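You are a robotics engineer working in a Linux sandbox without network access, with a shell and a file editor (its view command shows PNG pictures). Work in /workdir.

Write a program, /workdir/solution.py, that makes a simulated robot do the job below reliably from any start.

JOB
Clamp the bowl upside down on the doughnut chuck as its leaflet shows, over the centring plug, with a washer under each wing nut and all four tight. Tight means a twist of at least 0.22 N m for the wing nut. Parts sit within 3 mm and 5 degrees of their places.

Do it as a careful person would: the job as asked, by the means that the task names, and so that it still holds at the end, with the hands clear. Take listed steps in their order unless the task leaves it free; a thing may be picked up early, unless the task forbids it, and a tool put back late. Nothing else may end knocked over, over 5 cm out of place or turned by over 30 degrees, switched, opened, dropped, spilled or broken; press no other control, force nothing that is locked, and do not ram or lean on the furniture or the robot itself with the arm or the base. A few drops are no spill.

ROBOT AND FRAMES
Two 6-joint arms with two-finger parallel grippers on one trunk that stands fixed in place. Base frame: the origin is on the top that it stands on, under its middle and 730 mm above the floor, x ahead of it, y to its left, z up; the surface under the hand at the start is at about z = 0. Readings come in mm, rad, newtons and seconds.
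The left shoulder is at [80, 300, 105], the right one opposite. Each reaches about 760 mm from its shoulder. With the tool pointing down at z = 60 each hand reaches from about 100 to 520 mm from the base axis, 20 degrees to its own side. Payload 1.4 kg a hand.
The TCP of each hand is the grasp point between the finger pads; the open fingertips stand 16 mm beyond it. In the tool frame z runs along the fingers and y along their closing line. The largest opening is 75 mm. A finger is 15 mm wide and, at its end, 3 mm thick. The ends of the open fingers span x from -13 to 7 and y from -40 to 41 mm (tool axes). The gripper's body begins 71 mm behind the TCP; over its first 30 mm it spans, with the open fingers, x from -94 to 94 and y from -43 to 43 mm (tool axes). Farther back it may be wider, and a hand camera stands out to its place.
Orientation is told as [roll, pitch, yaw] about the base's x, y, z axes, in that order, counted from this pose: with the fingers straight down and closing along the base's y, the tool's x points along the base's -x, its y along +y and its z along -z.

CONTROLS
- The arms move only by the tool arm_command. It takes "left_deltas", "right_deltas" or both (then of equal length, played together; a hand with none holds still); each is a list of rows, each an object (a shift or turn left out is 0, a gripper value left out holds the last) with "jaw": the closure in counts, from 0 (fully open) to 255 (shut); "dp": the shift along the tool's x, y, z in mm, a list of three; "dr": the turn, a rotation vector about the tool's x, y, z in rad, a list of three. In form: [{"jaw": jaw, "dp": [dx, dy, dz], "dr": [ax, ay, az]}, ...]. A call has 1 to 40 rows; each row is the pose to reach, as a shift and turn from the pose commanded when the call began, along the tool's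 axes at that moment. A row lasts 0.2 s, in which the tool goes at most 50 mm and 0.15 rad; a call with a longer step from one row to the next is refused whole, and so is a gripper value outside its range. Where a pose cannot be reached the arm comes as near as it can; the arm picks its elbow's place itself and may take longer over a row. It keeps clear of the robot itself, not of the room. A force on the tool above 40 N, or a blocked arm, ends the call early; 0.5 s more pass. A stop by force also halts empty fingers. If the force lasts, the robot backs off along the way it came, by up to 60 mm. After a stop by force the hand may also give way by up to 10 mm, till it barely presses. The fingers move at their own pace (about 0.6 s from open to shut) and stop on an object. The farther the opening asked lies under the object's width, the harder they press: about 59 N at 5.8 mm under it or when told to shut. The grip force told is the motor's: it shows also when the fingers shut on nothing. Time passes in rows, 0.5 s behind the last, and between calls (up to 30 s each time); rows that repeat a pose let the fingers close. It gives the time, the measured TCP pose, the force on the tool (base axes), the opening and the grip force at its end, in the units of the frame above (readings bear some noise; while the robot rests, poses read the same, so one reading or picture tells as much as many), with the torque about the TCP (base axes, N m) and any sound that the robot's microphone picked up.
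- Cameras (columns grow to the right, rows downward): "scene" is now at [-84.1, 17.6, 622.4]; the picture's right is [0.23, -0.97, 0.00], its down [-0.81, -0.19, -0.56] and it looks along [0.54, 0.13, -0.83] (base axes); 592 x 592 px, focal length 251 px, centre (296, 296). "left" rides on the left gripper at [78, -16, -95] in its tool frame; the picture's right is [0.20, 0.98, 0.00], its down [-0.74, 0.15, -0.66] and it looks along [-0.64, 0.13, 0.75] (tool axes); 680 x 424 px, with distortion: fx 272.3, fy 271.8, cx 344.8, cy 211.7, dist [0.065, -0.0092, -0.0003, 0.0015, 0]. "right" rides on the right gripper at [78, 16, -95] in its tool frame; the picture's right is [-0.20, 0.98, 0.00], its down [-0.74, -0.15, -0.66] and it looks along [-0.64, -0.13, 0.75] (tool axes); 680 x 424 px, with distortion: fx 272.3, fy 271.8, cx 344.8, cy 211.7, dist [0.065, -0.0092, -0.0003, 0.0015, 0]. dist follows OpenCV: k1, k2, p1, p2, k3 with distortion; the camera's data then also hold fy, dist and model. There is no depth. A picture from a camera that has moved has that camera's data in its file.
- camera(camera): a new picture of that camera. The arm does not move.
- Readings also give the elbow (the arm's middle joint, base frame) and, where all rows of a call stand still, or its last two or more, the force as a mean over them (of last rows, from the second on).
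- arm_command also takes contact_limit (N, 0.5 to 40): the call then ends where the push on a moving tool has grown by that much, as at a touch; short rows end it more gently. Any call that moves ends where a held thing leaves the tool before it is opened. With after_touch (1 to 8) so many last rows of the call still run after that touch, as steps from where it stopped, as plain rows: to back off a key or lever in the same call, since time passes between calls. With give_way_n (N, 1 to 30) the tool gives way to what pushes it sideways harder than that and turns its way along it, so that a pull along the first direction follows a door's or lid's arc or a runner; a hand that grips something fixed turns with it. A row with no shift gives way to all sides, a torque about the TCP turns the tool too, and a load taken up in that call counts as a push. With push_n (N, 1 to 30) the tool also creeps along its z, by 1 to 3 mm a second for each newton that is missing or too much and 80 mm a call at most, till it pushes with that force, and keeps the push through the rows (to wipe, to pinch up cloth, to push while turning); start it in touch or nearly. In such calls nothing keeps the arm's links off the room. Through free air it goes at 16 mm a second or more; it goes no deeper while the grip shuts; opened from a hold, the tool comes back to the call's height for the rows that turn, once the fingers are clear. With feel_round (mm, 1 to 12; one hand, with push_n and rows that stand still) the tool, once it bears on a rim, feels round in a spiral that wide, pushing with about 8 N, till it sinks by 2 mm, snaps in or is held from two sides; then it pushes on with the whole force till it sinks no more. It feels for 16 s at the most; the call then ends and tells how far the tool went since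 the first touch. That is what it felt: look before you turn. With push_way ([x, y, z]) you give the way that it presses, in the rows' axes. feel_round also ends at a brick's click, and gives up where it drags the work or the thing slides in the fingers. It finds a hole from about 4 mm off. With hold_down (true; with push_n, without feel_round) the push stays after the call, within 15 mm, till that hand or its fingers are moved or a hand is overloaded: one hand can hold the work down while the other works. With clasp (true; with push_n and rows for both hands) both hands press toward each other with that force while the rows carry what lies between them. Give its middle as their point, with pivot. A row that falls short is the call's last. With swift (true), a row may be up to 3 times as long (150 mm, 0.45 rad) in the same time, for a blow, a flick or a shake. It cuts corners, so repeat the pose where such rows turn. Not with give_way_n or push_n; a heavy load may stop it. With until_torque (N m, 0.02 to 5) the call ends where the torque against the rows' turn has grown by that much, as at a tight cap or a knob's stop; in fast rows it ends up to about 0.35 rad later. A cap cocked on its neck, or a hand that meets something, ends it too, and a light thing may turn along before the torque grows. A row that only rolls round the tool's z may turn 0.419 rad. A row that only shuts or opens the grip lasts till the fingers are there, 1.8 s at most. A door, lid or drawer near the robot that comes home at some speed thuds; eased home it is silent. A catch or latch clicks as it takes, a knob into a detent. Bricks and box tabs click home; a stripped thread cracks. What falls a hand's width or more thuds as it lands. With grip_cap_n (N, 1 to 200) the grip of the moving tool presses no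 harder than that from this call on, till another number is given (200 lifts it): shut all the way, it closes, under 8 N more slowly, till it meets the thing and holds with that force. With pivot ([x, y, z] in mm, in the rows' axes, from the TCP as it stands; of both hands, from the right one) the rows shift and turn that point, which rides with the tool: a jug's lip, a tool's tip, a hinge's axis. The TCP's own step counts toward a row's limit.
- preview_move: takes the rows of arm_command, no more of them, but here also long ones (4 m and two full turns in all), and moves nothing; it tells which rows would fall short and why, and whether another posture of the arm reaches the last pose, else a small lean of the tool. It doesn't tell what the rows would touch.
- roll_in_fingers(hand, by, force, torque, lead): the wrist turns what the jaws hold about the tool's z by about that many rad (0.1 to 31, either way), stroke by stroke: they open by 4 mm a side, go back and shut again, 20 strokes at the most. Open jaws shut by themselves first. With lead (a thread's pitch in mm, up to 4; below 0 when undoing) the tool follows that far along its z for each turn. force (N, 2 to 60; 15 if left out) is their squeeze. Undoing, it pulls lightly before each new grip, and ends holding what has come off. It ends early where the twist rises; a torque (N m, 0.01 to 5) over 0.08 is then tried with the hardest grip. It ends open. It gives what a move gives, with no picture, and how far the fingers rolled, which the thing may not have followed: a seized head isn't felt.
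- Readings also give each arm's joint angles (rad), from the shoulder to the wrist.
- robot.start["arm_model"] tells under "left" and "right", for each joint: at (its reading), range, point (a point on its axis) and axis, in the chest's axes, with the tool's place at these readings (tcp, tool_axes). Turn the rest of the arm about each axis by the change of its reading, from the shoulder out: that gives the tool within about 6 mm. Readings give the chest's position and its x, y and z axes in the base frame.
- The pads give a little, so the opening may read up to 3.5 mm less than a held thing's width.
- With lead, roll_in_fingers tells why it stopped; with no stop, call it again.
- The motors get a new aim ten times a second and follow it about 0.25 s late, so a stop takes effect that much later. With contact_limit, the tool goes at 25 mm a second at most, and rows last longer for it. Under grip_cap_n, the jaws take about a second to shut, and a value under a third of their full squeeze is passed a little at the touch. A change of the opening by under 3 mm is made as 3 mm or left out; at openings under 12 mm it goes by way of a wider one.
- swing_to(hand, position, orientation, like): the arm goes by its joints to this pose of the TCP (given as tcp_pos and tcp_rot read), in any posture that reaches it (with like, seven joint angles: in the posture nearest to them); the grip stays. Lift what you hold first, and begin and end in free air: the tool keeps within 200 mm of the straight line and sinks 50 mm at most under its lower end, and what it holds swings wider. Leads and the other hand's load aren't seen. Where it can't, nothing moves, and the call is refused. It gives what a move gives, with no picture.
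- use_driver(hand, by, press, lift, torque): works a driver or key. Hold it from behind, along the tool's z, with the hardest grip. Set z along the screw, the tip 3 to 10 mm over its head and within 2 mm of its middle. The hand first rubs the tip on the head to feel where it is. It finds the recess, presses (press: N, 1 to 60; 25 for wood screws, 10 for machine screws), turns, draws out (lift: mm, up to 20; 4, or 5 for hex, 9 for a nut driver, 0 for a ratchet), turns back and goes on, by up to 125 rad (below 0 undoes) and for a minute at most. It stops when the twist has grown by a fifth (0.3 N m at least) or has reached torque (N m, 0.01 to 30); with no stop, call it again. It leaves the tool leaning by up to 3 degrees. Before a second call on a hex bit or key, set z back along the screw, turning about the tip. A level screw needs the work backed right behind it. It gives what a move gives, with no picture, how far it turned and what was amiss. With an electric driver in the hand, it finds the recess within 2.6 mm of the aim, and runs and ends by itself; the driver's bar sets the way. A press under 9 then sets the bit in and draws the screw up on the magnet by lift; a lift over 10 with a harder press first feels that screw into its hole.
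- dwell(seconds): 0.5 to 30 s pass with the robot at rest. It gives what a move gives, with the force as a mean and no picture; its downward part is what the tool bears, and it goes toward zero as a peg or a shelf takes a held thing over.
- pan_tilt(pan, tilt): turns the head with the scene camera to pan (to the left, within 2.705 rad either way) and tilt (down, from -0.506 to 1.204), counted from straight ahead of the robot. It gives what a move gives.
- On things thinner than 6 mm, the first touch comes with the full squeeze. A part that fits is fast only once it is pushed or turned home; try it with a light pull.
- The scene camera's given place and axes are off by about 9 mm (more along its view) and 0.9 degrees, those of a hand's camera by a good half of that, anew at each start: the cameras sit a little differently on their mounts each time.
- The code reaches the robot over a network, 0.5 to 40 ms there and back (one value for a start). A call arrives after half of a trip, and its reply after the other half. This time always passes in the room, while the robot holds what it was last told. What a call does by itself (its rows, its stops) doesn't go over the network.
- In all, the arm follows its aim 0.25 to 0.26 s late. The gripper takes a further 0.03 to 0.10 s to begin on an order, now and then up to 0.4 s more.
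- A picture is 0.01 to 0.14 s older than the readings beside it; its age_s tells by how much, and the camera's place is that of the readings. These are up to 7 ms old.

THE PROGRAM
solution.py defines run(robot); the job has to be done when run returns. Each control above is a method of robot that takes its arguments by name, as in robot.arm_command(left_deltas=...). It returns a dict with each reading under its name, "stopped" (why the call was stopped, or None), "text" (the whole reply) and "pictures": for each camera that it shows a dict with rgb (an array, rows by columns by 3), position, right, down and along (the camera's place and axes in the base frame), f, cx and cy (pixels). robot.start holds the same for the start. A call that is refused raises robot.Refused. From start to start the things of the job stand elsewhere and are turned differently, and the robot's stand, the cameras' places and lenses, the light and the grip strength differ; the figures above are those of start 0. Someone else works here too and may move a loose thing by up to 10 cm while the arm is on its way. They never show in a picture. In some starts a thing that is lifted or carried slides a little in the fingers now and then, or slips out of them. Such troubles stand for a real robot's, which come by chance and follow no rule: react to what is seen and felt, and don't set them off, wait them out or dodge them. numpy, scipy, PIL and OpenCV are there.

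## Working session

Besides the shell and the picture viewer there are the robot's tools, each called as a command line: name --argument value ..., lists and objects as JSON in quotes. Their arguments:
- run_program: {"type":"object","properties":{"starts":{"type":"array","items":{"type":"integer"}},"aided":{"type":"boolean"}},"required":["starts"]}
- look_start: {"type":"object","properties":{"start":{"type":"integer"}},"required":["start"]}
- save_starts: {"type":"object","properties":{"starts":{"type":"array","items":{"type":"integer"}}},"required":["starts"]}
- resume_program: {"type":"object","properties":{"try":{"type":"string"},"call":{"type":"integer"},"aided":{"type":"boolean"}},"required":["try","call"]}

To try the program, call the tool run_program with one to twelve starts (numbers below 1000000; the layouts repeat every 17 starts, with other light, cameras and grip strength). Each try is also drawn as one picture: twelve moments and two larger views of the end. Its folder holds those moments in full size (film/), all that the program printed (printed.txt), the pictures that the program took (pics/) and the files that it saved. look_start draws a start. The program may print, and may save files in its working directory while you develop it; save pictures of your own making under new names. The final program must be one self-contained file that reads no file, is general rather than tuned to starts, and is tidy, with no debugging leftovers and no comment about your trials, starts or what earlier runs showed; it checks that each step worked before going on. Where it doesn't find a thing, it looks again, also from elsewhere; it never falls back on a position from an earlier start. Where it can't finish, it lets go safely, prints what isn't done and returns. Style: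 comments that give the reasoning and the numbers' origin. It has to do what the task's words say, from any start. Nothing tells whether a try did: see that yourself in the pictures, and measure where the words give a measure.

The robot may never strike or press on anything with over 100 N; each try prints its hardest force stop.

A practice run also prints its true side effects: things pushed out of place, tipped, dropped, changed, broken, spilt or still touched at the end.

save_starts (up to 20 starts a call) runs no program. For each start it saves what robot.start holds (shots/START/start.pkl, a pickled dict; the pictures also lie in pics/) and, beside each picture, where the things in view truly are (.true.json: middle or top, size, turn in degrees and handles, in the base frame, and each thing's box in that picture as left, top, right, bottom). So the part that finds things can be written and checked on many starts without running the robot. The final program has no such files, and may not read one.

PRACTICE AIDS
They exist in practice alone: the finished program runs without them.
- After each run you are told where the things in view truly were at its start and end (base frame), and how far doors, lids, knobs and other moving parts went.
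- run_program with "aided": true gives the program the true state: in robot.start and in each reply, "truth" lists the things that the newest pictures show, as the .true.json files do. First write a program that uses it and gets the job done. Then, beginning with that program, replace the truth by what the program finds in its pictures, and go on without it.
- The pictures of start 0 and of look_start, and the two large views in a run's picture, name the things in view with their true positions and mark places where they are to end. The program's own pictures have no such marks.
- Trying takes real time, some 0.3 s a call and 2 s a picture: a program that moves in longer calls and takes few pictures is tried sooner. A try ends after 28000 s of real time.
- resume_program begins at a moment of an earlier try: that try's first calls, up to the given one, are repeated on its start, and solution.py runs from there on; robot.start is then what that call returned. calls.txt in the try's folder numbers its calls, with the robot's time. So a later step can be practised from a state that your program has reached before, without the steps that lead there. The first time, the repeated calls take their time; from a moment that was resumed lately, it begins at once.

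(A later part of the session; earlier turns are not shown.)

```bash
cd /workdir && cat src/f_bench.py src/g_sight.py
```

```text
# ---------------------------------------------------------------- the bench and the ways over it

PARKED = np.array([0, -0.6, 1.3, 1.3, 0, 0])  # upright over its own foot: it hides least and blocks nothing
TOP = crate((-2000, -2000, -100), (2000, 2000, 0))
FLOORS = {BOARD: 7.0, CHUCK: CHUCK_TOP, RING: RING_THICKNESS}  # level tops that something may fall on
HEAD_POST = [drum(55, 0, 75), crate((-160, -45, 0), (32, 45, 720))]
# An arm as boxes on its links: foot, upper arm, forearm, then motor, body, fingers and camera of the hand.
ARM_BOXES = [(0, (-45, -45, -105), (55, 45, 35)), (1, (-45, -45, 0), (45, 45, 310)), (2, (-100, -40, -40), (0, 40, 290)), (6, (-78, -36, -260), (-10, 36, -86)),
             (6, (-96, -62, -86), (8, 62, -48)), (6, (-60, -48, -48), (6, 48, 17)), (6, (0, -32, -122), (102, 32, -78))]


class Thing:
    """A thing for as long as nothing moves it: its pose as fitted, and what was expected of that."""

    def __init__(self, kind, pose, spread):
        self.kind, self.pose, self.guess, self.spread = kind, pose, pose, np.array(spread, float)
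        self.sights = []   # the directions from which a hand's camera has seen it
        self.misses = 0    # pictures in a row that should have shown it and did not
        self.done = False  # it is where the job wants it

    @property
    def middle(self):
        return apply(self.pose, [self.kind.shape.middle])[0]

    def obstacles(self):
        return [(to_local @ inv(self.pose), half, bore) for to_local, half, bore in self.kind.solids]


def parked(arm):
    return np.abs(arm.q - PARKED).max() < 0.15


def balls_of(kind, hold):
    """Balls in the tool's frame that fill a held thing."""
    radius = 3.0 if kind.small else 6.0
    cells = np.unique(np.round(kind.shape.corners / radius / 1.5), axis=0, return_index=True)[1]
    corners = kind.shape.corners[cells]
    inward = np.clip(kind.shape.middle - corners, -radius, radius)
    return np.c_[apply(hold, corners + inward * [0.5, 0.5, 1]), np.full(len(corners), radius)]


class Bench:
    """Where things are thought to be, and moves that keep clear of them."""

    def __init__(self, robot):
        self.arms = {side: Arm(robot, side) for side in SHOULDER}
        self.arms["left"].other, self.arms["right"].other = self.arms["right"], self.arms["left"]
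        self.things = []
        self.rng = np.random.default_rng(0)

    def all_of(self, kind):
        return [thing for thing in self.things if thing.kind is kind]

    def number(self, arm):
        return list(self.arms).index(arm.side)

    def walls(self):
        """The leaflet leans on the wall with one corner, and the chuck is fixed square to that wall."""
        if not (self.all_of(LEAFLET) and self.all_of(CHUCK)):
            return []
        leaflet, chuck = (level(self.all_of(kind)[0].pose) for kind in (LEAFLET, CHUCK))
        askew = np.clip(wrap(heading(chuck[:3, X]) - heading(leaflet[:3, X]), np.pi / 2), -0.25, 0.25)
        return [crate((-2000, 96 + 210 * abs(np.sin(askew)), 0), (2000, 1000, 2000), leaflet @ rot(Z, askew))]

    def floor_under(self, point):
        """The height of what a loose thing there would rest on."""
        tops = [0.0]
        for thing in self.things:
            top = thing.pose[Z, 3] + FLOORS.get(thing.kind, np.inf)
            if top < point[Z] + 4 and distance_to(thing.obstacles()[:1], np.array([[*point[:2], top - 1]]))[0] < 0:
                tops.append(top)
        return max(tops)

    def obstacles(self, arm=None, but=None, top=True):
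        """All that is in the way; for an arm, also the other one, which is parked while it works."""
        found = [TOP] * top + HEAD_POST + self.walls()
        if arm:
            found += [crate(low, high, arm.other.links(PARKED)[link]) for link, low, high in ARM_BOXES]
        return found + [o for thing in self.things if thing is not but for o in thing.obstacles()]

    def clearance(self, arm, q, opening, obstacles, load=None):
        centres, radii = arm_balls(arm.side, arm.links(q), opening, load)
        # The arm knows where its own foot is, so a third of the margin will do there.
        return np.minimum((distance_to(obstacles, centres) - radii).min(axis=-1), 3 * own_clearance(arm.side, q, opening))

    def travel(self, arm, goal, opening=None, margin=22.0):
        """Go to a posture by a free way. The other arm is parked first."""
        if goal is not PARKED:
            self.park(arm.other)
        obstacles = self.obstacles(arm)
        load = None if arm.held is None else balls_of(arm.held, arm.hold)
        width = max(arm.width, opening or 0)
        ends = np.array([arm.q, goal])
        room = self.clearance(arm, ends, width, obstacles, load)

        def free(way):
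            # An end may lie closer to something than the margin; the way then has to gain room from it.
            from_ends = np.linalg.norm(way[:, None] - ends, axis=2)
            needed = np.minimum(margin, (room - 1 + 40 * from_ends).min(axis=1))
            return self.clearance(arm, way, width, obstacles, load) > needed

        # Loose things may have been moved, so a long way leads over them: with the upper arm drawn back.
        corners = [arm.q, goal]
        tips = place(forward(arm.side, ends))
        if np.linalg.norm(tips[0] - tips[1]) > 90:
            high = np.clip(ends + np.outer(np.clip(170 - tips[:, Z], 0, 130) / 400, [0, -1, 0, 1, 0, 0]),
                           LOWEST + 0.06, HIGHEST - 0.06)
            corners[1:1] = high[free(high)]
        way = [arm.q] + [q for a, b in zip(corners, corners[1:]) for q in connect(a, b, free, self.rng)[1:]]
        arm.follow(way[1:], opening=opening, pace=1.0 if arm.held is None else 0.6)
        # Near the stretched arm the controller settles on other joint angles, so it is the hand that is checked.
        if (np.abs(gap(*forward(arm.side, np.array([arm.q, goal])))) > np.repeat([20, 0.08], 3)).any():
            arm.rest()
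            raise Setback(f"the {arm.side} arm has not arrived")

    def park(self, arm):
        if not parked(arm):
            self.travel(arm, PARKED, margin=30)

    def viewpoints(self, arm, target, distance, margin):
        """Postures from which the hand's camera has a free view of a point, with their lines of sight."""
        n, rng = 3000, self.rng
        # The fingers fill the picture's lower half, so the point has to show in the upper one.
        u, v = rng.uniform(-0.65, 0.65, n), rng.uniform(0.25, 0.5, n)
        ray = rot(Z, rng.uniform(-np.pi, np.pi, n)) @ rot(X, np.pi - rng.uniform(0, 60, n) * DEG)
        camera = (shift(*target) @ ray @ shift(z=-rng.uniform(*distance, n)) @ rot(Z, rng.uniform(-np.pi, np.pi, n))
                  @ rot(X, -v) @ rot(Y, -u))
        q = arm.posture(camera @ inv(arm.mount))
        good = np.flatnonzero((room_left(q) > 0.08) & (q[:, 1] > -0.9) & (q[:, 2] < 2.6))[:300]
        q, eye, sight, obstacles = q[good], place(camera[good]), ray[good, :3, Z], self.obstacles(arm)
        line = np.linspace(eye, target - 65 * sight, 15)
        good = (self.clearance(arm, q, OPEN, obstacles) > margin) & (distance_to(obstacles, line).min(axis=0) > 0)
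        return q[good], sight[good]


# ---------------------------------------------------------------- fitting shapes to a picture

class Fit(collections.namedtuple("Fit", "pose support shown slope miss")):
    """support: the share of the outline in sight that lies on edges; shown: the share in sight;
    slope and miss: the least-squares equations that the edges give for a step from this pose."""

    @property
    def merit(self):
        return self.support * min(1, 0.45 + self.shown)


class View:
    """One picture. All poses here are in its camera's frame."""

    def __init__(self, lab, focal, centre, distortion=(0, 0, 0, 0, 0), up=-UP):
        self.up = up
        self.lab, self.focal, self.centre, self.distortion = lab, np.array(focal), np.array(centre), distortion
        self.size = np.array(lab.shape[1::-1])
        slopes = [cv2.Sobel(lab, -1, 1 - k, k, scale=1 / 8) for k in (0, 1)]
        xx, xy, yy = [(slopes[i] * slopes[j]).sum(2) for i, j in ((0, 0), (0, 1), (1, 1))]
        self.tensor = np.dstack([xx + yy + 1e-6, xx - yy, 2 * xy])
        # Most of a picture is plain, so the median slope is its grain; an edge has to stand out from that.
        self.grain = max(1.0, 2.5 * float(np.sqrt(np.median(xx + yy))))

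    @classmethod
    def of(cls, picture):
        lab = cv2.cvtColor(picture["rgb"].astype(np.float32) / 255, cv2.COLOR_RGB2Lab)
        return cls(cv2.GaussianBlur(lab, (0, 0), 0.6) * np.float32([1, 1.5, 1.5]),
                   (picture["f"], picture.get("fy", picture["f"])), (picture["cx"], picture["cy"]),
                   picture.get("dist", (0, 0, 0, 0, 0)), camera_pose(picture)[Z, :3])

    def project(self, points):
        x, y = np.moveaxis(points[..., :2] / np.maximum(points[..., 2:], 1), -1, 0)
        k1, k2, p1, p2, k3 = self.distortion
        r = np.minimum(x * x + y * y, 3.5)  # beyond the picture's corners the polynomial folds back
        gain = 1 + r * (k1 + r * (k2 + r * k3))
        return self.centre + self.focal * np.stack([x * gain + 2 * p1 * x * y + p2 * (r + 2 * x * x),
                                                    y * gain + 2 * p2 * x * y + p1 * (r + 2 * y * y)], axis=-1)

    def shows(self, points, border=3):
        pixels = self.project(points)
        return (points[..., Z] > 20) & (pixels > border).all(-1) & (pixels < self.size - 1 - border).all(-1)

    def in_sight(self, points, blockers, border=3):
        """Which points show and are not hidden by one of the blockers, each a shape and its pose."""
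        seen = self.shows(points, border)
        for shape, pose in blockers:
            back = inv(pose)
            seen[seen] = ~shape.hides(place(back), apply(back, points[seen]))
        return seen

    def motion(self, points, origin):
        """Pixels that points move per step [shift, turn about origin] of their body."""
        moves = np.concatenate([np.broadcast_to(np.eye(3), (len(points), 3, 3)),
                                np.cross(np.eye(3), (points - origin)[:, None])], axis=1)
        return (self.project(points[:, None] + 1e-3 * moves) - self.project(points)[:, None]).swapaxes(1, 2) * 1e3

    def trace(self, shape, pose, blockers, count):
        """The edges in sight: points, pixels, normals in the picture, weights, and the share in sight."""
        points, along, weights = shape.outline(place(inv(pose)), self.up @ pose[:3, :3], count)
        points, along = apply(pose, points), along @ pose[:3, :3].T
        seen = self.in_sight(points, blockers)
        points, pixels = points[seen], self.project(points[seen])
        normals = unit(self.project(points + 0.1 * along[seen]) - pixels)[:, ::-1] * [1, -1]
        return points, pixels, normals, weights[seen], seen.sum() / max(len(seen), 1)

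    def agreement(self, tensor, cos, sin):
        """0 to 1: is there an edge whose normal's doubled angle has this cosine and sine?"""
        total = tensor[..., 0]
        aligned = np.maximum((tensor[..., 1] * cos + tensor[..., 2] * sin) / total, 0)
        return total / (total + self.grain ** 2) * aligned ** 2

    def responses(self):
        """For eight directions: is such an edge within a pixel or two? Busy places count less."""
        maps = [cv2.blur(cv2.dilate(self.agreement(self.tensor, float(np.cos(a)), float(np.sin(a))), None), (3, 3))
                for a in np.arange(8) * np.pi / 4]
        return np.array(maps) - cv2.blur(np.mean(maps, axis=0), (15, 15))

    def match(self, pixels, normals, weights, reach):
        """How well an outline agrees with the picture at each shift of up to reach = (columns, rows)."""
        total, span = np.zeros(2 * reach[::-1] + 1, np.float32), 2 * reach + 1
        directions = np.round(heading(normals) * 8 / np.pi).astype(int) % 8
        corners = np.round(pixels).astype(int) - reach
        lows, highs = np.maximum(corners, 0), np.minimum(corners + span, self.size)
        for k, weight, (x, y), (x0, y0), (x1, y1) in zip(directions, weights.tolist(), corners, lows, highs):
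            total[y0 - y:y1 - y, x0 - x:x1 - x] += weight * self.responses[k, y0:y1, x0:x1]
        return total / weights.sum()

    def edges(self, pixels, normals, reach):
        """Along each normal: the distance to the likeliest edge within reach, and how clear it is."""
        steps = np.arange(-reach - 1, reach + 1.01, 0.5)
        lines = pixels[:, None] + steps[:, None] * normals[:, None]
        profile = sum(cv2.remap(self.lab, (lines + t * normals[:, None, ::-1] * [1, -1]).astype(np.float32), None,
                                cv2.INTER_CUBIC, borderMode=cv2.BORDER_REPLICATE) for t in (-1.2, 0, 1.2))
        slope = np.linalg.norm(profile[:, 2:] - profile[:, :-2], axis=2)
        before, here, after, steps = slope[:, :-2], slope[:, 1:-1], slope[:, 2:], steps[2:-2]
        merit = ((here > before) & (here >= after)) * np.sqrt(here) * np.exp(-(steps / reach) ** 2)
        best = np.arange(len(pixels)), merit.argmax(1)
        offsets = steps[best[1]] + np.clip(0.25 * (after - before)[best] / np.maximum((2 * here - before - after)[best], 1e-6), -0.5, 0.5)
        tensor = cv2.remap(self.tensor, (pixels + offsets[:, None] * normals)[:, None].astype(np.float32), None,
                           cv2.INTER_LINEAR, borderMode=cv2.BORDER_REPLICATE)[:, 0]
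        doubled = 2 * heading(normals)
        return offsets, (merit[best] > 0) * self.agreement(tensor, np.cos(doubled), np.sin(doubled))

    def refine(self, kind, pose, guess, spread, blockers):
        """Draw a pose on to the edges near it. The guess, with its covariance, holds what they leave open."""
        prior = np.linalg.inv(spread)
        for reach in (5, 4, 3, 3, 2, 2, 2):
            points, pixels, normals, weights, shown = self.trace(kind.shape, pose, blockers, 200)
            if len(points) < 12:
                return None
            offsets, clear = self.edges(pixels, normals, reach)
            J = (normals[:, None] @ self.motion(points, place(pose)))[:, 0]
            if not kind.turns:
                J[:, 3:] -= np.outer(J[:, 3:] @ pose[:3, Z], pose[:3, Z])
            # Edges are good to about half a pixel, but points closer than 3 pixels repeat each other.
            density = min(1.0, np.median(np.linalg.norm(pixels[:, None] - pixels, axis=2)) / 90)
            step = np.zeros(6)
            for _ in range(4):
                w = density * weights * clear / 0.5 ** 2 / (1 + ((offsets - J @ step) / (0.3 * reach)) ** 2)
                step = np.linalg.solve(J.T * w @ J + prior, J.T * w @ offsets + prior @ gap(pose, guess))
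            pose, offsets = moved(pose, step), offsets - J @ step
        support = np.average(clear * np.exp(-0.5 * offsets ** 2), weights=weights)
        slope, miss = np.split(np.linalg.qr(np.c_[J, offsets] * np.sqrt(w)[:, None], mode="r")[:6], [6], axis=1)
        return Fit(pose, support, shown, slope, miss[:, 0])

    def locate(self, kind, guesses, spread, blockers, rng, tries=4):
        """The best fit near one of the guesses, or None if too little of the thing can be in sight."""
        root, options = np.linalg.cholesky(spread), []
        for guess in guesses:
            corners = apply(guess, kind.shape.corners[::len(kind.shape.corners) // 30 + 1])
            corners = corners[self.shows(corners, border=-40)]
            if not len(corners):
                continue
            # Sliding the outline covers 16 pixels either way. What else is open takes random poses.
            moves = self.motion(corners, place(guess))
            slide = moves.mean(0)
            sizes = np.linalg.svd((moves @ root).reshape(-1, 6), compute_uv=False) / np.sqrt(len(corners))
            count = int(min(300, np.maximum(sizes / [5, 5, 0.8, 0.8, 0.8, 0.8][:len(sizes)], 1).prod()))
            across = slide @ spread @ slide.T + np.eye(2)
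            reach = np.minimum(3.5 * np.sqrt(np.diag(across)), 16).astype(int)
            for step in np.vstack([np.zeros(6), rng.normal(0, 1.2, (count - 1, 6)) @ root.T]):
                _, pixels, normals, weights, shown = self.trace(kind.shape, moved(guess, step), blockers, 90)
                if shown > 0.18 and len(pixels) > 10:
                    _, score, _, at = cv2.minMaxLoc(self.match(pixels, normals, weights, reach))
                    step = step + spread @ slide.T @ np.linalg.solve(across, at - reach)
                    options.append((score * min(1, 0.5 + shown), moved(guess, step), guess))
        fits = []
        for _, pose, guess in sorted(options, key=lambda o: -o[0])[:tries]:
            fit = self.refine(kind, pose, guess, spread, blockers)
            if fit is not None:
                doubt = np.sum(np.linalg.solve(root, gap(guess, fit.pose)) ** 2)
                fits.append((fit.merit - 0.003 * doubt, fit, guess))
        if not fits:
            return None
        _, fit, guess = max(fits, key=lambda f: f[0])
        axis = fit.pose[:3, Z]
        if kind is RING and axis @ spread[3:, 3:] @ axis > 0.04 ** 2:
            turn = self.turn_of_holes(fit.pose, blockers)
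            if turn is None:
                return fit._replace(slope=fit.slope @ block_diag(np.eye(3), np.eye(3) - np.outer(axis, axis)))
            pose = fit.pose @ rot(Z, turn)
            return self.refine(kind, pose, guess @ rot(Z, heading((inv(guess) @ pose)[:3, X])), spread, blockers)
        return fit

    def turn_of_holes(self, pose, blockers):
        """The holes are too little of the ring's outline to lead a fit, but they are dark: how far off are they?"""
        points = apply(pose @ rot(Z, np.arange(360) * DEG), [STUDS[0] + RING_THICKNESS * UP])[:, 0]
        light = cv2.remap(self.lab[..., 0], self.project(points)[None].astype(np.float32), None, cv2.INTER_LINEAR)[0]
        dark = (1 - light / (median_filter(light, 21, mode="wrap") + 1)) * self.in_sight(points, blockers)
        dark = np.sort(uniform_filter(dark, 5, mode="wrap").reshape(4, 90), axis=0)[-2:].mean(axis=0)
        return wrap(np.argmax(dark) * DEG, np.pi / 2) if dark.max() > 0.17 else None
```

```bash
cd /workdir && cat src/h_calib.py src/i_look.py
```

```text
# ---------------------------------------------------------------- calibration

HEAD_SPREAD = np.r_[5, 5, 13, np.full(3, 0.01)]  # the scene camera sits about 9 mm and 0.9 degrees off


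def turned(T):
    """Takes steps from the axes of T to those it is given in."""
    return np.kron(np.eye(2), T[:3, :3])


def camera_pose(picture):
    T = shift(*picture["position"])
    T[:3, :3] = Rotation.from_matrix(np.c_[picture["right"], picture["down"], picture["along"]]).as_matrix()
    return T


class Eye:
    """Where a camera was for one picture, as a function of the errors that are being fitted."""

    def __init__(self, picture, arm=None):
        self.told, self.name = camera_pose(picture), arm.side if arm else "scene"
        if arm:
            self.q, self.slack, self.mount = arm.q, arm.slack, arm.mount

    def on_tool(self, errors):
        return self.mount @ nudge(errors[..., MOUNT])

    def pose(self, errors):
        if self.name == "scene":
            return self.told @ nudge(errors)
        return true_tool(self.name, errors, self.q, self.slack) @ self.on_tool(errors)


def with_slopes(function, errors):
    """A pose that depends on the errors, and its steps per error along its own axes."""
    poses = function(errors + 1e-5 * np.eye(len(errors) + 1, len(errors), -1))
    return poses[0], step_of(inv(poses[0]) @ poses[1:]).T / 1e-5


class Calibration:
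    """Fits the errors of both arms and of all cameras, and the places of things, to all sightings.

    The hands truly lie centimetres from where they are read, but always by the same rule, so a
    thing seen from many postures tells that rule. A sighting's thing is None for the fingers.
    """

    def __init__(self, arms):
        self.errors = {"left": arms["left"].errors, "right": arms["right"].errors, "scene": np.zeros(6)}
        n = len(ARM_GUESS)
        self.spans = {"left": slice(0, n), "right": slice(n, 2 * n), "scene": slice(2 * n, 2 * n + 6)}
        self.sightings = []
        self.spread = np.diag(np.r_[ARM_SPREAD, ARM_SPREAD, HEAD_SPREAD] ** 2)

    def enter(self, thing):
        """Begin a thing's record, or begin it anew."""
        if thing not in self.spans:
            self.spans[thing] = slice(len(self.spread), len(self.spread) + 6)
            self.spread = np.pad(self.spread, (0, 6))
        span = self.spans[thing]
        self.spread[span] = self.spread[:, span] = 0
        self.spread[span, span] = np.diag(thing.spread ** 2)
        self.sightings = [sighting for sighting in self.sightings if sighting[1] is not thing]

    def doubt(self, thing):
        """How many mm a thing's place may be off."""
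        return np.sqrt(np.diag(self.spread)[self.spans[thing]][:2].sum())

    def doubt_of_turn(self, thing):
        return np.sqrt(np.diag(self.spread)[self.spans[thing]][5])

    def camera(self, eye, on_tool=False):
        return with_slopes(eye.on_tool if on_tool else eye.pose, self.errors[eye.name])

    def relative(self, eye, camera, pose, thing):
        """A pose in the camera's frame, and its steps per unknown."""
        T, slopes = inv(camera[0]) @ pose, camera[1]
        J = np.zeros((6, len(self.spread)))
        J[:, self.spans[eye.name]] = -slopes
        J[:3, self.spans[eye.name]] += np.cross(place(T), slopes[3:].T).T
        if thing is not None:
            J[:, self.spans[thing]] = turned(camera[0]).T
        return T, J

    @staticmethod
    def floor(eye, kind, T):
        """What no fit explains: play in the arm, and edges that blur by a quarter of a pixel."""
        sight, blur = place(T), 0.25 / 270 * np.linalg.norm(place(T)) / kind.shape.radius
        play = 1.5 if eye.name == "scene" else 0.2 + 0.0007 * np.linalg.norm(sight)
        return block_diag(play ** 2 * np.eye(3) + blur ** 2 * np.outer(sight, sight), (0.002 + 1.5 * blur) ** 2 * np.eye(3))

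    def expect(self, eye, kind, pose, thing=None, on_tool=False):
        """Where a thing should show in a picture, with the covariance."""
        T, J = self.relative(eye, self.camera(eye, on_tool), pose, thing)
        return T, J @ self.spread @ J.T + self.floor(eye, kind, T)

    def add(self, eye, kind, thing, fit):
        whiten = np.linalg.inv(np.linalg.cholesky(np.eye(6) + fit.slope @ self.floor(eye, kind, fit.pose) @ fit.slope.T))
        self.sightings.append((eye, thing, fit.pose, whiten @ fit.slope, whiten @ fit.miss))

    def adjust(self, rounds=2):
        things = [key for key in self.spans if isinstance(key, Thing)]
        prior = np.concatenate([ARM_SPREAD, ARM_SPREAD, HEAD_SPREAD] + [thing.spread for thing in things]) ** -2.0
        for count in range(rounds):
            pull = np.concatenate([ARM_GUESS - self.errors["left"], ARM_GUESS - self.errors["right"], -self.errors["scene"]]
                                  + [gap(thing.pose, thing.guess) for thing in things])
            camera = functools.lru_cache(None)(self.camera)
            slopes, misses = [], []
            for eye, thing, seen, slope, miss in self.sightings:
                T, J = self.relative(eye, camera(eye, thing is None), thing.pose if thing else np.eye(4), thing)
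                slopes.append(slope @ J)
                misses.append(miss - slope @ gap(seen, T))
            J, misses, step = np.vstack(slopes), np.concatenate(misses), None
            for _ in range(4):
                # A sighting that the others contradict loses its say.
                w = 1.0 if step is None else np.repeat(1 / (1 + ((misses - J @ step).reshape(-1, 6) ** 2).sum(1) / 16), 6)
                normal = J.T * w @ J + np.diag(prior)
                step = np.linalg.solve(normal, J.T * w @ misses + prior * pull)
            for name, errors in self.errors.items():
                errors += step[self.spans[name]]
            for thing in things:
                thing.pose = moved(thing.pose, step[self.spans[thing]])
        self.spread = np.linalg.inv(normal)


# ---------------------------------------------------------------- looking for things

# robot: its own parts that are in the way; fits: of the things that were sighted in the picture
Shot = collections.namedtuple("Shot", "eye view robot fits")
LIMBS = [(link, Shape(brick(low, high))) for link, low, high in ARM_BOXES]
MAST = Shape(rod(55, 0, 75, 12), rod(30, 75, 450, 8))


class Lookout(Bench):
    """Takes pictures, finds things in them, and keeps the calibration up to date."""

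    def __init__(self, robot):
        super().__init__(robot)
        self.robot = robot
        self.calibration = Calibration(self.arms)

    def shoot(self, arm=None):
        name = arm.side if arm else "scene"
        return self.develop(self.robot.camera(camera=name)["pictures"][name], arm)

    def develop(self, picture, arm):
        shot = Shot(Eye(picture, arm), View.of(picture), [], {})
        if arm:
            self.sight_fingers(shot, arm)
            tool = inv(shot.eye.on_tool(arm.errors))
            shot.robot.append((hand_shape(arm.width), tool))
            if arm.held is not None:
                shot.robot.append((arm.held.shape, tool @ arm.hold))
        back = inv(self.camera(shot))
        shot.robot.append((MAST, back))
        for other in self.arms.values():
            if other is not arm:
                shot.robot.extend((shape, back @ other.links(other.q)[link]) for link, shape in LIMBS)
        return shot

    def sight_fingers(self, shot, arm):
        """The fingers in the picture tell how the camera sits on the hand. A few sightings are enough."""
        count = sum(thing is None and eye.name == arm.side for eye, thing, *_ in self.calibration.sightings)
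        if arm.held is None and count < 8:
            kind = fingers(arm.width)
            guess, spread = self.calibration.expect(shot.eye, kind, np.eye(4), on_tool=True)
            fit = shot.view.locate(kind, [guess], spread, [(Shape(PALM), guess)], self.rng)
            if fit and fit.support > 0.5:
                self.calibration.add(shot.eye, kind, None, fit)
                self.calibration.adjust()

    def camera(self, shot):
        return shot.eye.pose(self.calibration.errors[shot.eye.name])

    def blockers(self, shot, but=None):
        back = inv(self.camera(shot))
        return shot.robot + [(thing.kind.shape, back @ thing.pose) for thing in self.things if thing is not but]

    def tinted(self, shot, kind, T):
        """Does the surface differ from the bench around it as this kind's does?"""
        a, b, c = apply(T, kind.shape.triangles[kind.shape.facing(place(inv(T)))]).swapaxes(0, 1)
        area = np.linalg.norm(np.cross(b - a, c - a), axis=1)
        inside = self.rng.choice((a + b + c) / 3, 60, p=area / area.sum())
        around = apply(T, 1.35 * kind.shape.radius * rot(Z, np.arange(40))[:, :3, X])
        colours = []
        for points in (inside, around):
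            columns, rows = shot.view.project(points[shot.view.shows(points)]).astype(int).T
            colours.append(np.median(shot.view.lab[rows, columns], axis=0))
        return (colours[0] - colours[1]) @ kind.tint[0] > kind.tint[1]

    def scan(self, shot, kind, floor=0.0, count=6):
        """Likely poses of a kind on a level surface, from matching its plan with the picture as seen from above."""
        camera, view = self.camera(shot), shot.view
        scale = 1.2 * (camera[Z, 3] - floor) / view.focal[0]
        x, y = np.meshgrid(*[np.arange(-230, 231) * scale + at for at in place(camera)[:2] + 130 * scale * camera[:2, Z]])
        height = floor + {CHUCK: CHUCK_TOP, BOWL: 5}.get(kind, kind.rests[0][Z, 3] + kind.shape.middle[Z] * (kind is not NUT))
        points = apply(inv(camera), np.dstack([x, y, np.full(x.shape, height)]))
        above = View(cv2.remap(view.lab, view.project(points).astype(np.float32), None, cv2.INTER_LINEAR), (1, 1), (0, 0))
        above.grain = view.grain
        free = view.in_sight(points[1::3, 1::3], self.blockers(shot))
        above.tensor[..., 1:] *= cv2.resize(cv2.erode(free.astype(np.uint8), None), x.shape)[..., None]
        poses = [T @ rest for rest in kind.rests for T in kind.headings(2 if kind is RING else max(0.07, 2.5 * scale / kind.shape.radius))]
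        scores = []
        for T in poses:
            points, along, weights = kind.shape.outline(apply(inv(T), [(10, 10, 1e4)])[0], T[Z, :3], 70)
            normals = np.cross(along @ T[:3, :3].T, UP)[:, :2]
            scores.append(above.match(230 + apply(T, points)[:, :2] / scale, normals, weights, np.array([230, 230])))
        which, score = np.argmax(scores, axis=0), np.max(scores, axis=0)
        for _ in range(count):
            _, best, _, (column, row) = cv2.minMaxLoc(score)
            cv2.circle(score, (column, row), int(0.7 * kind.shape.radius / scale), 0, -1)
            yield shift(x[row, column], y[row, column], floor) @ poses[which[row, column]]

    def scan_for_leaflet(self, shot, count=6):
        """It has no plan to speak of, so its face is tried all over the bench, in strides of 90 mm."""
        back, view, options = inv(self.camera(shot)), shot.view, []
        for x, y, yaw in itertools.product(range(200, 1000, 90), range(-720, 721, 90), np.arange(-180, 60, 6) * DEG):
            T = back @ shift(x, y) @ rot(Z, yaw)
            if place(inv(T @ SHEET))[Z] > 150 and view.shows(apply(T, [LEAFLET.shape.middle]))[0]:
                _, pixels, normals, weights, shown = view.trace(LEAFLET.shape, T, [], 80)
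                _, score, _, at = cv2.minMaxLoc(view.match(pixels, normals, weights, np.array([14, 14])))
                middle = apply(T, [LEAFLET.shape.middle])
                slide = view.motion(middle, place(T))[0, :, :3] @ back[:3, :2]
                options.append((score * shown, shift(*np.linalg.solve(slide, np.subtract(at, 14))) @ inv(back) @ T))
        return [pose for _, pose in sorted(options, key=lambda o: -o[0])[:count]]

    def spot(self, shot, kind, floor=0.0, count=6):
        """Things of a kind that a picture shows and that are not known yet, as fits, the best first."""
        back, blockers, fits = inv(self.camera(shot)), self.blockers(shot), []
        spread = turned(back) @ np.diag(kind.spread(15 if kind is LEAFLET else 4, 0.08) ** 2) @ turned(back).T
        for pose in self.scan_for_leaflet(shot) if kind is LEAFLET else self.scan(shot, kind, floor, count):
            # The plan says little about the turn of what stands tall.
            tall = kind is CHUCK or (kind is NUT and tilt_of(pose) < 0.5)
            guesses = back @ pose @ (kind.headings(0.2) if tall else [np.eye(4)])
            fit = shot.view.locate(kind, guesses, spread + Calibration.floor(shot.eye, kind, guesses[0]), blockers, self.rng, 2)
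            if fit and fit.shown > 0.4 and (kind.tint is None or self.tinted(shot, kind, fit.pose)):
                fits.append(fit)
        return sorted(fits, key=lambda fit: -fit.merit)
```

```bash
cd /workdir && cat src/j_survey.py
```

```text
# ---------------------------------------------------------------- knowing where everything is

# In the order in which they hide each other least.
STOCK = {LEAFLET: 1, RING: 1, CHUCK: 1, BOARD: 1, BOWL: 1, PLUG: 1, REST: 1, WASHER: 4, NUT: 4}
SPOTS = np.array([(x, y, 0) for x in range(-50, 900, 50) for y in range(-750, 751, 50)], float)


class Survey(Lookout):
    """Keeps the list of things true: sights them in every picture, and searches for those that are missing."""

    def __init__(self, robot):
        super().__init__(robot)
        self.leads = []                   # (merit, kind, pose) of what may be a missing thing
        self.seen = np.zeros(len(SPOTS))  # how well each spot of the bench has been searched
        self.lost_at = {}                 # where a kind was last known to be
        self.decoys = []                  # where something looked like a missing thing from one side only

    def enter(self, kind, pose, spread):
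        self.things.append(Thing(kind, pose, spread))
        self.calibration.enter(self.things[-1])
        return self.things[-1]

    def revise(self, thing, pose, spread):
        """Note that a thing has been moved to a pose."""
        thing.pose, thing.guess, thing.spread, thing.sights = pose, pose, np.array(spread), []
        self.calibration.enter(thing)

    def renew(self, thing):
        """Enter a thing anew, as one that may have been nudged since it was seen."""
        self.things.remove(thing)
        return self.enter(thing.kind, thing.pose, (2.5, 2.5, 0.6, 0.03, 0.03, 0.1 if thing.kind.turns else 1e-3))

    def lose(self, thing):
        if thing in self.things:
            self.things.remove(thing)
            self.note_loss(thing.kind, thing.middle)

    def note_loss(self, kind, point):
        self.lost_at[kind] = point * [1, 1, 0]
        self.seen[:] = 0

    def missing(self, kind):
        return STOCK[kind] - len(self.all_of(kind)) - sum(arm.held is kind for arm in self.arms.values())

    def record(self, shot, thing, fit):
        shot.fits[thing] = fit
        self.calibration.add(shot.eye, thing.kind, thing, fit)
        thing.misses = 0
        if shot.eye.name != "scene":
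            thing.sights.append(unit(thing.middle - place(self.camera(shot))))

    def adopt(self, shot, kind, fit):
        """Enter a thing that was spotted, as resting on a level surface."""
        pose = self.camera(shot) @ fit.pose
        if kind.give is FLAT:
            pose = level(pose)
            pose[Z, 3] = self.floor_under(place(pose))
        thing = self.enter(kind, pose, kind.spread(40, 1.0))
        self.record(shot, thing, fit)
        self.calibration.adjust()
        return thing

    def sight(self, shot, thing):
        """Fit a known thing near where it should show. Bare bench gives a support near 0.1, clutter 0.3."""
        kind, blockers = thing.kind, self.blockers(shot, thing)
        guess, spread = self.calibration.expect(shot.eye, kind, thing.pose, thing)
        distance = np.linalg.norm(apply(guess, [kind.shape.middle]))
        shown = shot.view.trace(kind.shape, guess, blockers, 60)[-1]
        if distance > (300 if kind.small else 1000 if shot.eye.name == "scene" else 650) or shown < (0.35 if kind.small else 0.2):
            return
        doubt = np.sqrt(np.trace(spread[:3, :3]))
        fit = shot.view.locate(kind, [guess], spread, blockers, self.rng, tries=4 if doubt > 2 else 2)
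        if fit and fit.merit > (0.28 if kind is NUT and doubt < 4 else 0.42):
            self.record(shot, thing, fit)
            if doubt > 4:
                self.calibration.adjust()
        elif shown > 0.75 and distance < 450:
            thing.misses += 1

    def look(self, arm=None):
        """Take a picture and learn from it where things are, where they have gone, and where to look for them."""
        shot = self.shoot(arm)
        for thing in sorted(self.things, key=lambda thing: (thing.kind.small, -len(thing.sights))):
            self.sight(shot, thing)
            if thing.misses >= 3 and not (thing.done or thing.kind.small or thing.kind in (CHUCK, LEAFLET)):
                self.lose(thing)
        if shot.fits:
            self.calibration.adjust(1)
        return shot

    def note_leads(self, shot, kinds):
        for kind in kinds:
            if self.missing(kind) > 0:
                self.leads += [(fit.merit, kind, self.camera(shot) @ fit.pose) for fit in self.spot(shot, kind, count=5)]

    def look_at(self, target, distances, unlike=()):
        """Look at a point with a hand's camera: from high above, where bare metal shows bright, but unlike earlier sights."""
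        for farther in (1, 1.4, 2):
            options = []
            for arm in self.arms.values():
                if arm.held is None:
                    q, sight = self.viewpoints(arm, target, np.multiply(distances, farther), 45)
                    alike = np.max(sight @ np.reshape([*unlike, UP], (-1, 3)).T, axis=1, initial=-1)
                    cost = (np.arccos(-sight[:, Z]) + 1.5 * np.maximum(0.5 - np.arccos(alike.clip(-1, 1)), 0)
                            + 0.04 * np.linalg.norm(q - arm.q, axis=1))
                    options += [(cost[k], arm, q[k]) for k in np.argsort(cost)[:1]]
            if options:
                _, arm, q = min(options, key=lambda option: option[0])
                self.travel(arm, q, opening=OPEN, margin=35)
                return self.look(arm)
        return None

    def look_closely(self, kind, pose, unlike=()):
        return self.look_at(apply(pose, [kind.shape.middle])[0], (175, 215) if kind.small else (230, 300), unlike)

    def check(self, thing, sights=1):
        """Look at a thing until it has been seen so often; lose it if three pictures do not show it."""
        tried = list(thing.sights)
        for _ in range(sights + 2):
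            if len(thing.sights) >= sights or thing not in self.things:
                break
            shot = self.look_closely(thing.kind, thing.pose, tried)
            if shot:
                tried.append(unit(thing.middle - place(self.camera(shot))))
        if not thing.sights:
            self.lose(thing)
        return thing in self.things

    def search_further(self, kind):
        """Look at the part of the bench that is likeliest to hold the kind and has been searched least."""
        known = np.array([thing.middle for thing in self.things])
        near = self.lost_at.get(kind, np.median(known, axis=0))
        reach = np.min([np.linalg.norm(SPOTS - place(T), axis=1) for T in SHOULDER.values()], axis=0)
        likely = np.exp(-np.linalg.norm(SPOTS - near, axis=1) / 250) * (reach < 780) * (distance_to(self.obstacles(top=False), SPOTS) > 0)
        apart = np.linalg.norm(SPOTS[:, None] - SPOTS, axis=2)
        best = np.argmax(np.exp(-(apart / 110) ** 2) @ (likely * np.exp(-self.seen)))
        shot = self.look_at(SPOTS[best], (260, 330))
        self.seen += np.exp(-(apart[best] / 80) ** 2)
        return shot

    def note_searched(self, shot):
        points = apply(inv(self.camera(shot)), SPOTS)
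        shown = shot.view.in_sight(points, self.blockers(shot), border=20)
        self.seen += 3 * shown * (self.camera(shot)[Z, 3] / np.linalg.norm(points, axis=1)) ** 8

    def spot_anywhere(self, shot, kind):
        """What has been lost may have fallen on something else."""
        fits = self.spot(shot, kind)
        for thing in self.things:
            if kind in self.lost_at and thing.kind in FLOORS and thing in shot.fits:
                floor = thing.pose[Z, 3] + FLOORS[thing.kind]
                fits += [fit for fit in self.spot(shot, kind, floor)
                         if abs(self.floor_under(place(self.camera(shot) @ fit.pose)) - floor) < 1]
        return sorted(fits, key=lambda fit: -fit.merit)

    def find(self, kind):
        """Search for one more thing of a kind: follow the best lead, or else look where no picture has looked."""
        for _ in range(24):
            self.leads = [(merit, k, pose) for merit, k, pose in self.leads if merit > (0.33 if k is NUT else 0.45)
                          and all(np.linalg.norm(place(pose) - thing.middle) > 1.3 * k.shape.radius for thing in self.all_of(k))]
            mine = [lead for lead in self.leads if lead[1] is kind]
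            if mine:
                pose = max(mine, key=lambda lead: lead[0])[2]
                shot = self.look_closely(kind, pose)
            else:
                shot = self.search_further(kind)
            found = []
            if shot:
                self.note_searched(shot)
                self.note_leads(shot, [other for other in (BOARD, BOWL, PLUG, REST) if other is not kind])
                for fit in self.spot_anywhere(shot, kind):
                    at = self.camera(shot) @ fit.pose
                    if fit.merit > (0.45 if kind is NUT else 0.58) and np.linalg.norm(place(fit.pose)) < (270 if kind.small else 450):
                        taken = [thing.middle for thing in self.all_of(kind)] + self.decoys
                        if self.missing(kind) > 0 and all(np.linalg.norm(place(at) - point) > kind.shape.radius for point in taken):
                            found.append(self.adopt(shot, kind, fit))
                    else:
                        self.leads.append((fit.merit, kind, at))
            for thing in found:
                if kind.small and self.check(thing, 2) and len(thing.sights) < 2:
                    self.things.remove(thing)
                    self.decoys.append(thing.middle)
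            if mine:
                self.leads = [lead for lead in self.leads if lead[1] is not kind or np.linalg.norm(place(lead[2] - pose)) > 25]
            if self.missing(kind) <= 0:
                return
        self.decoys = []
        raise Setback(f"no {kind.name} to be found")

    def take_stock(self):
        """See to it that all things of the job are known."""
        for kind in (RING, CHUCK, BOARD, BOWL, PLUG, WASHER, NUT):
            if kind is WASHER and self.missing(kind) > 0:
                self.look_at_pegs()
            if self.missing(kind) > 0:
                self.find(kind)

    def look_at_pegs(self):
        """Which pegs hold washers? The board may have been moved, so it is all looked at afresh."""
        board = self.all_of(BOARD)[0]
        self.things = [thing for thing in self.things if thing is not board and not
                       (thing.kind is WASHER and abs(thing.pose[Z, 3] - PEG_SHOULDER) < 3)]
        if not self.check(self.enter(BOARD, board.pose, BOARD.spread(10, 0.1)), 2):
            self.find(BOARD)
        hoped, tried = [self.enter(WASHER, self.all_of(BOARD)[0].pose @ shift(x, y, PEG_SHOULDER), (1.5, 1.5, 0.5, 0.02, 0.02, 1e-3))
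                        for x, y, _ in PEGS], []
        for washer in hoped * 2:
            if not washer.sights and washer.misses < 2:
                shot = self.look_closely(WASHER, washer.pose, tried)
                tried += [unit(washer.middle - place(self.camera(shot)))] if shot else []
        self.things = [thing for thing in self.things if thing.sights or thing not in hoped]

    def overview(self):
        """Find the large things with the head's camera, before and after the arms have made way."""
        shots = [self.develop(self.robot.start["pictures"]["scene"], None)]
        for arm in self.arms.values():
            arm.follow([np.r_[arm.q[0], PARKED[1:]], PARKED])
        for pans in ((0.45, -0.45), (0, 0.9, -0.9)):
            for pan in pans:
                self.robot.pan_tilt(pan=pan, tilt=0.95)
                shots.append(self.shoot())
            for kind, enough in ((LEAFLET, 0.42), (RING, 0.6), (CHUCK, 0.55), (BOARD, 0.6), (BOWL, 0.6), (PLUG, 0.65), (REST, 0.55)):
                if self.missing(kind):
                    fits = [(fit, shot) for shot in shots for fit in self.spot(shot, kind, count=4)]
                    fits.sort(key=lambda pair: -pair[0].merit)
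                    self.leads += [(fit.merit, kind, self.camera(shot) @ fit.pose) for fit, shot in fits]
                    if fits and fits[0][0].merit > enough:
                        thing = self.adopt(fits[0][1], kind, fits[0][0])
                        for shot in shots:
                            if thing not in shot.fits:
                                self.sight(shot, thing)
            if not (self.missing(LEAFLET) or self.missing(CHUCK)):
                return
        raise Setback("the chuck and its leaflet are not to be seen")

    def calibrate(self, arm):
        """Look at the large things nearest to the arm from postures as unlike each other as can be."""
        postures = [arm.q]
        for count, rank in enumerate((0, 0, 1, 1, 2, 0, 1)):
            large = sorted((thing for thing in self.things if thing.kind in (CHUCK, RING, BOARD, BOWL, PLUG)),
                           key=lambda thing: np.linalg.norm(thing.middle - place(SHOULDER[arm.side])))
            for farther in (1, 1.4, 2):
                q, _ = self.viewpoints(arm, large[rank % len(large)].middle, np.multiply((230, 320), farther), 50)
                if len(q) > 5:
                    novelty = np.linalg.norm(q[:, None] - postures, axis=2).min(axis=1)
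                    postures.append(q[np.argmax(novelty) if count else np.argmin(novelty)])
                    self.travel(arm, postures[-1], opening=30 if count == 1 else OPEN, margin=50)
                    shot = self.look(arm)
                    if count > 2:
                        self.note_leads(shot, (RING, BOARD, BOWL, PLUG, REST, NUT))
                    break
```

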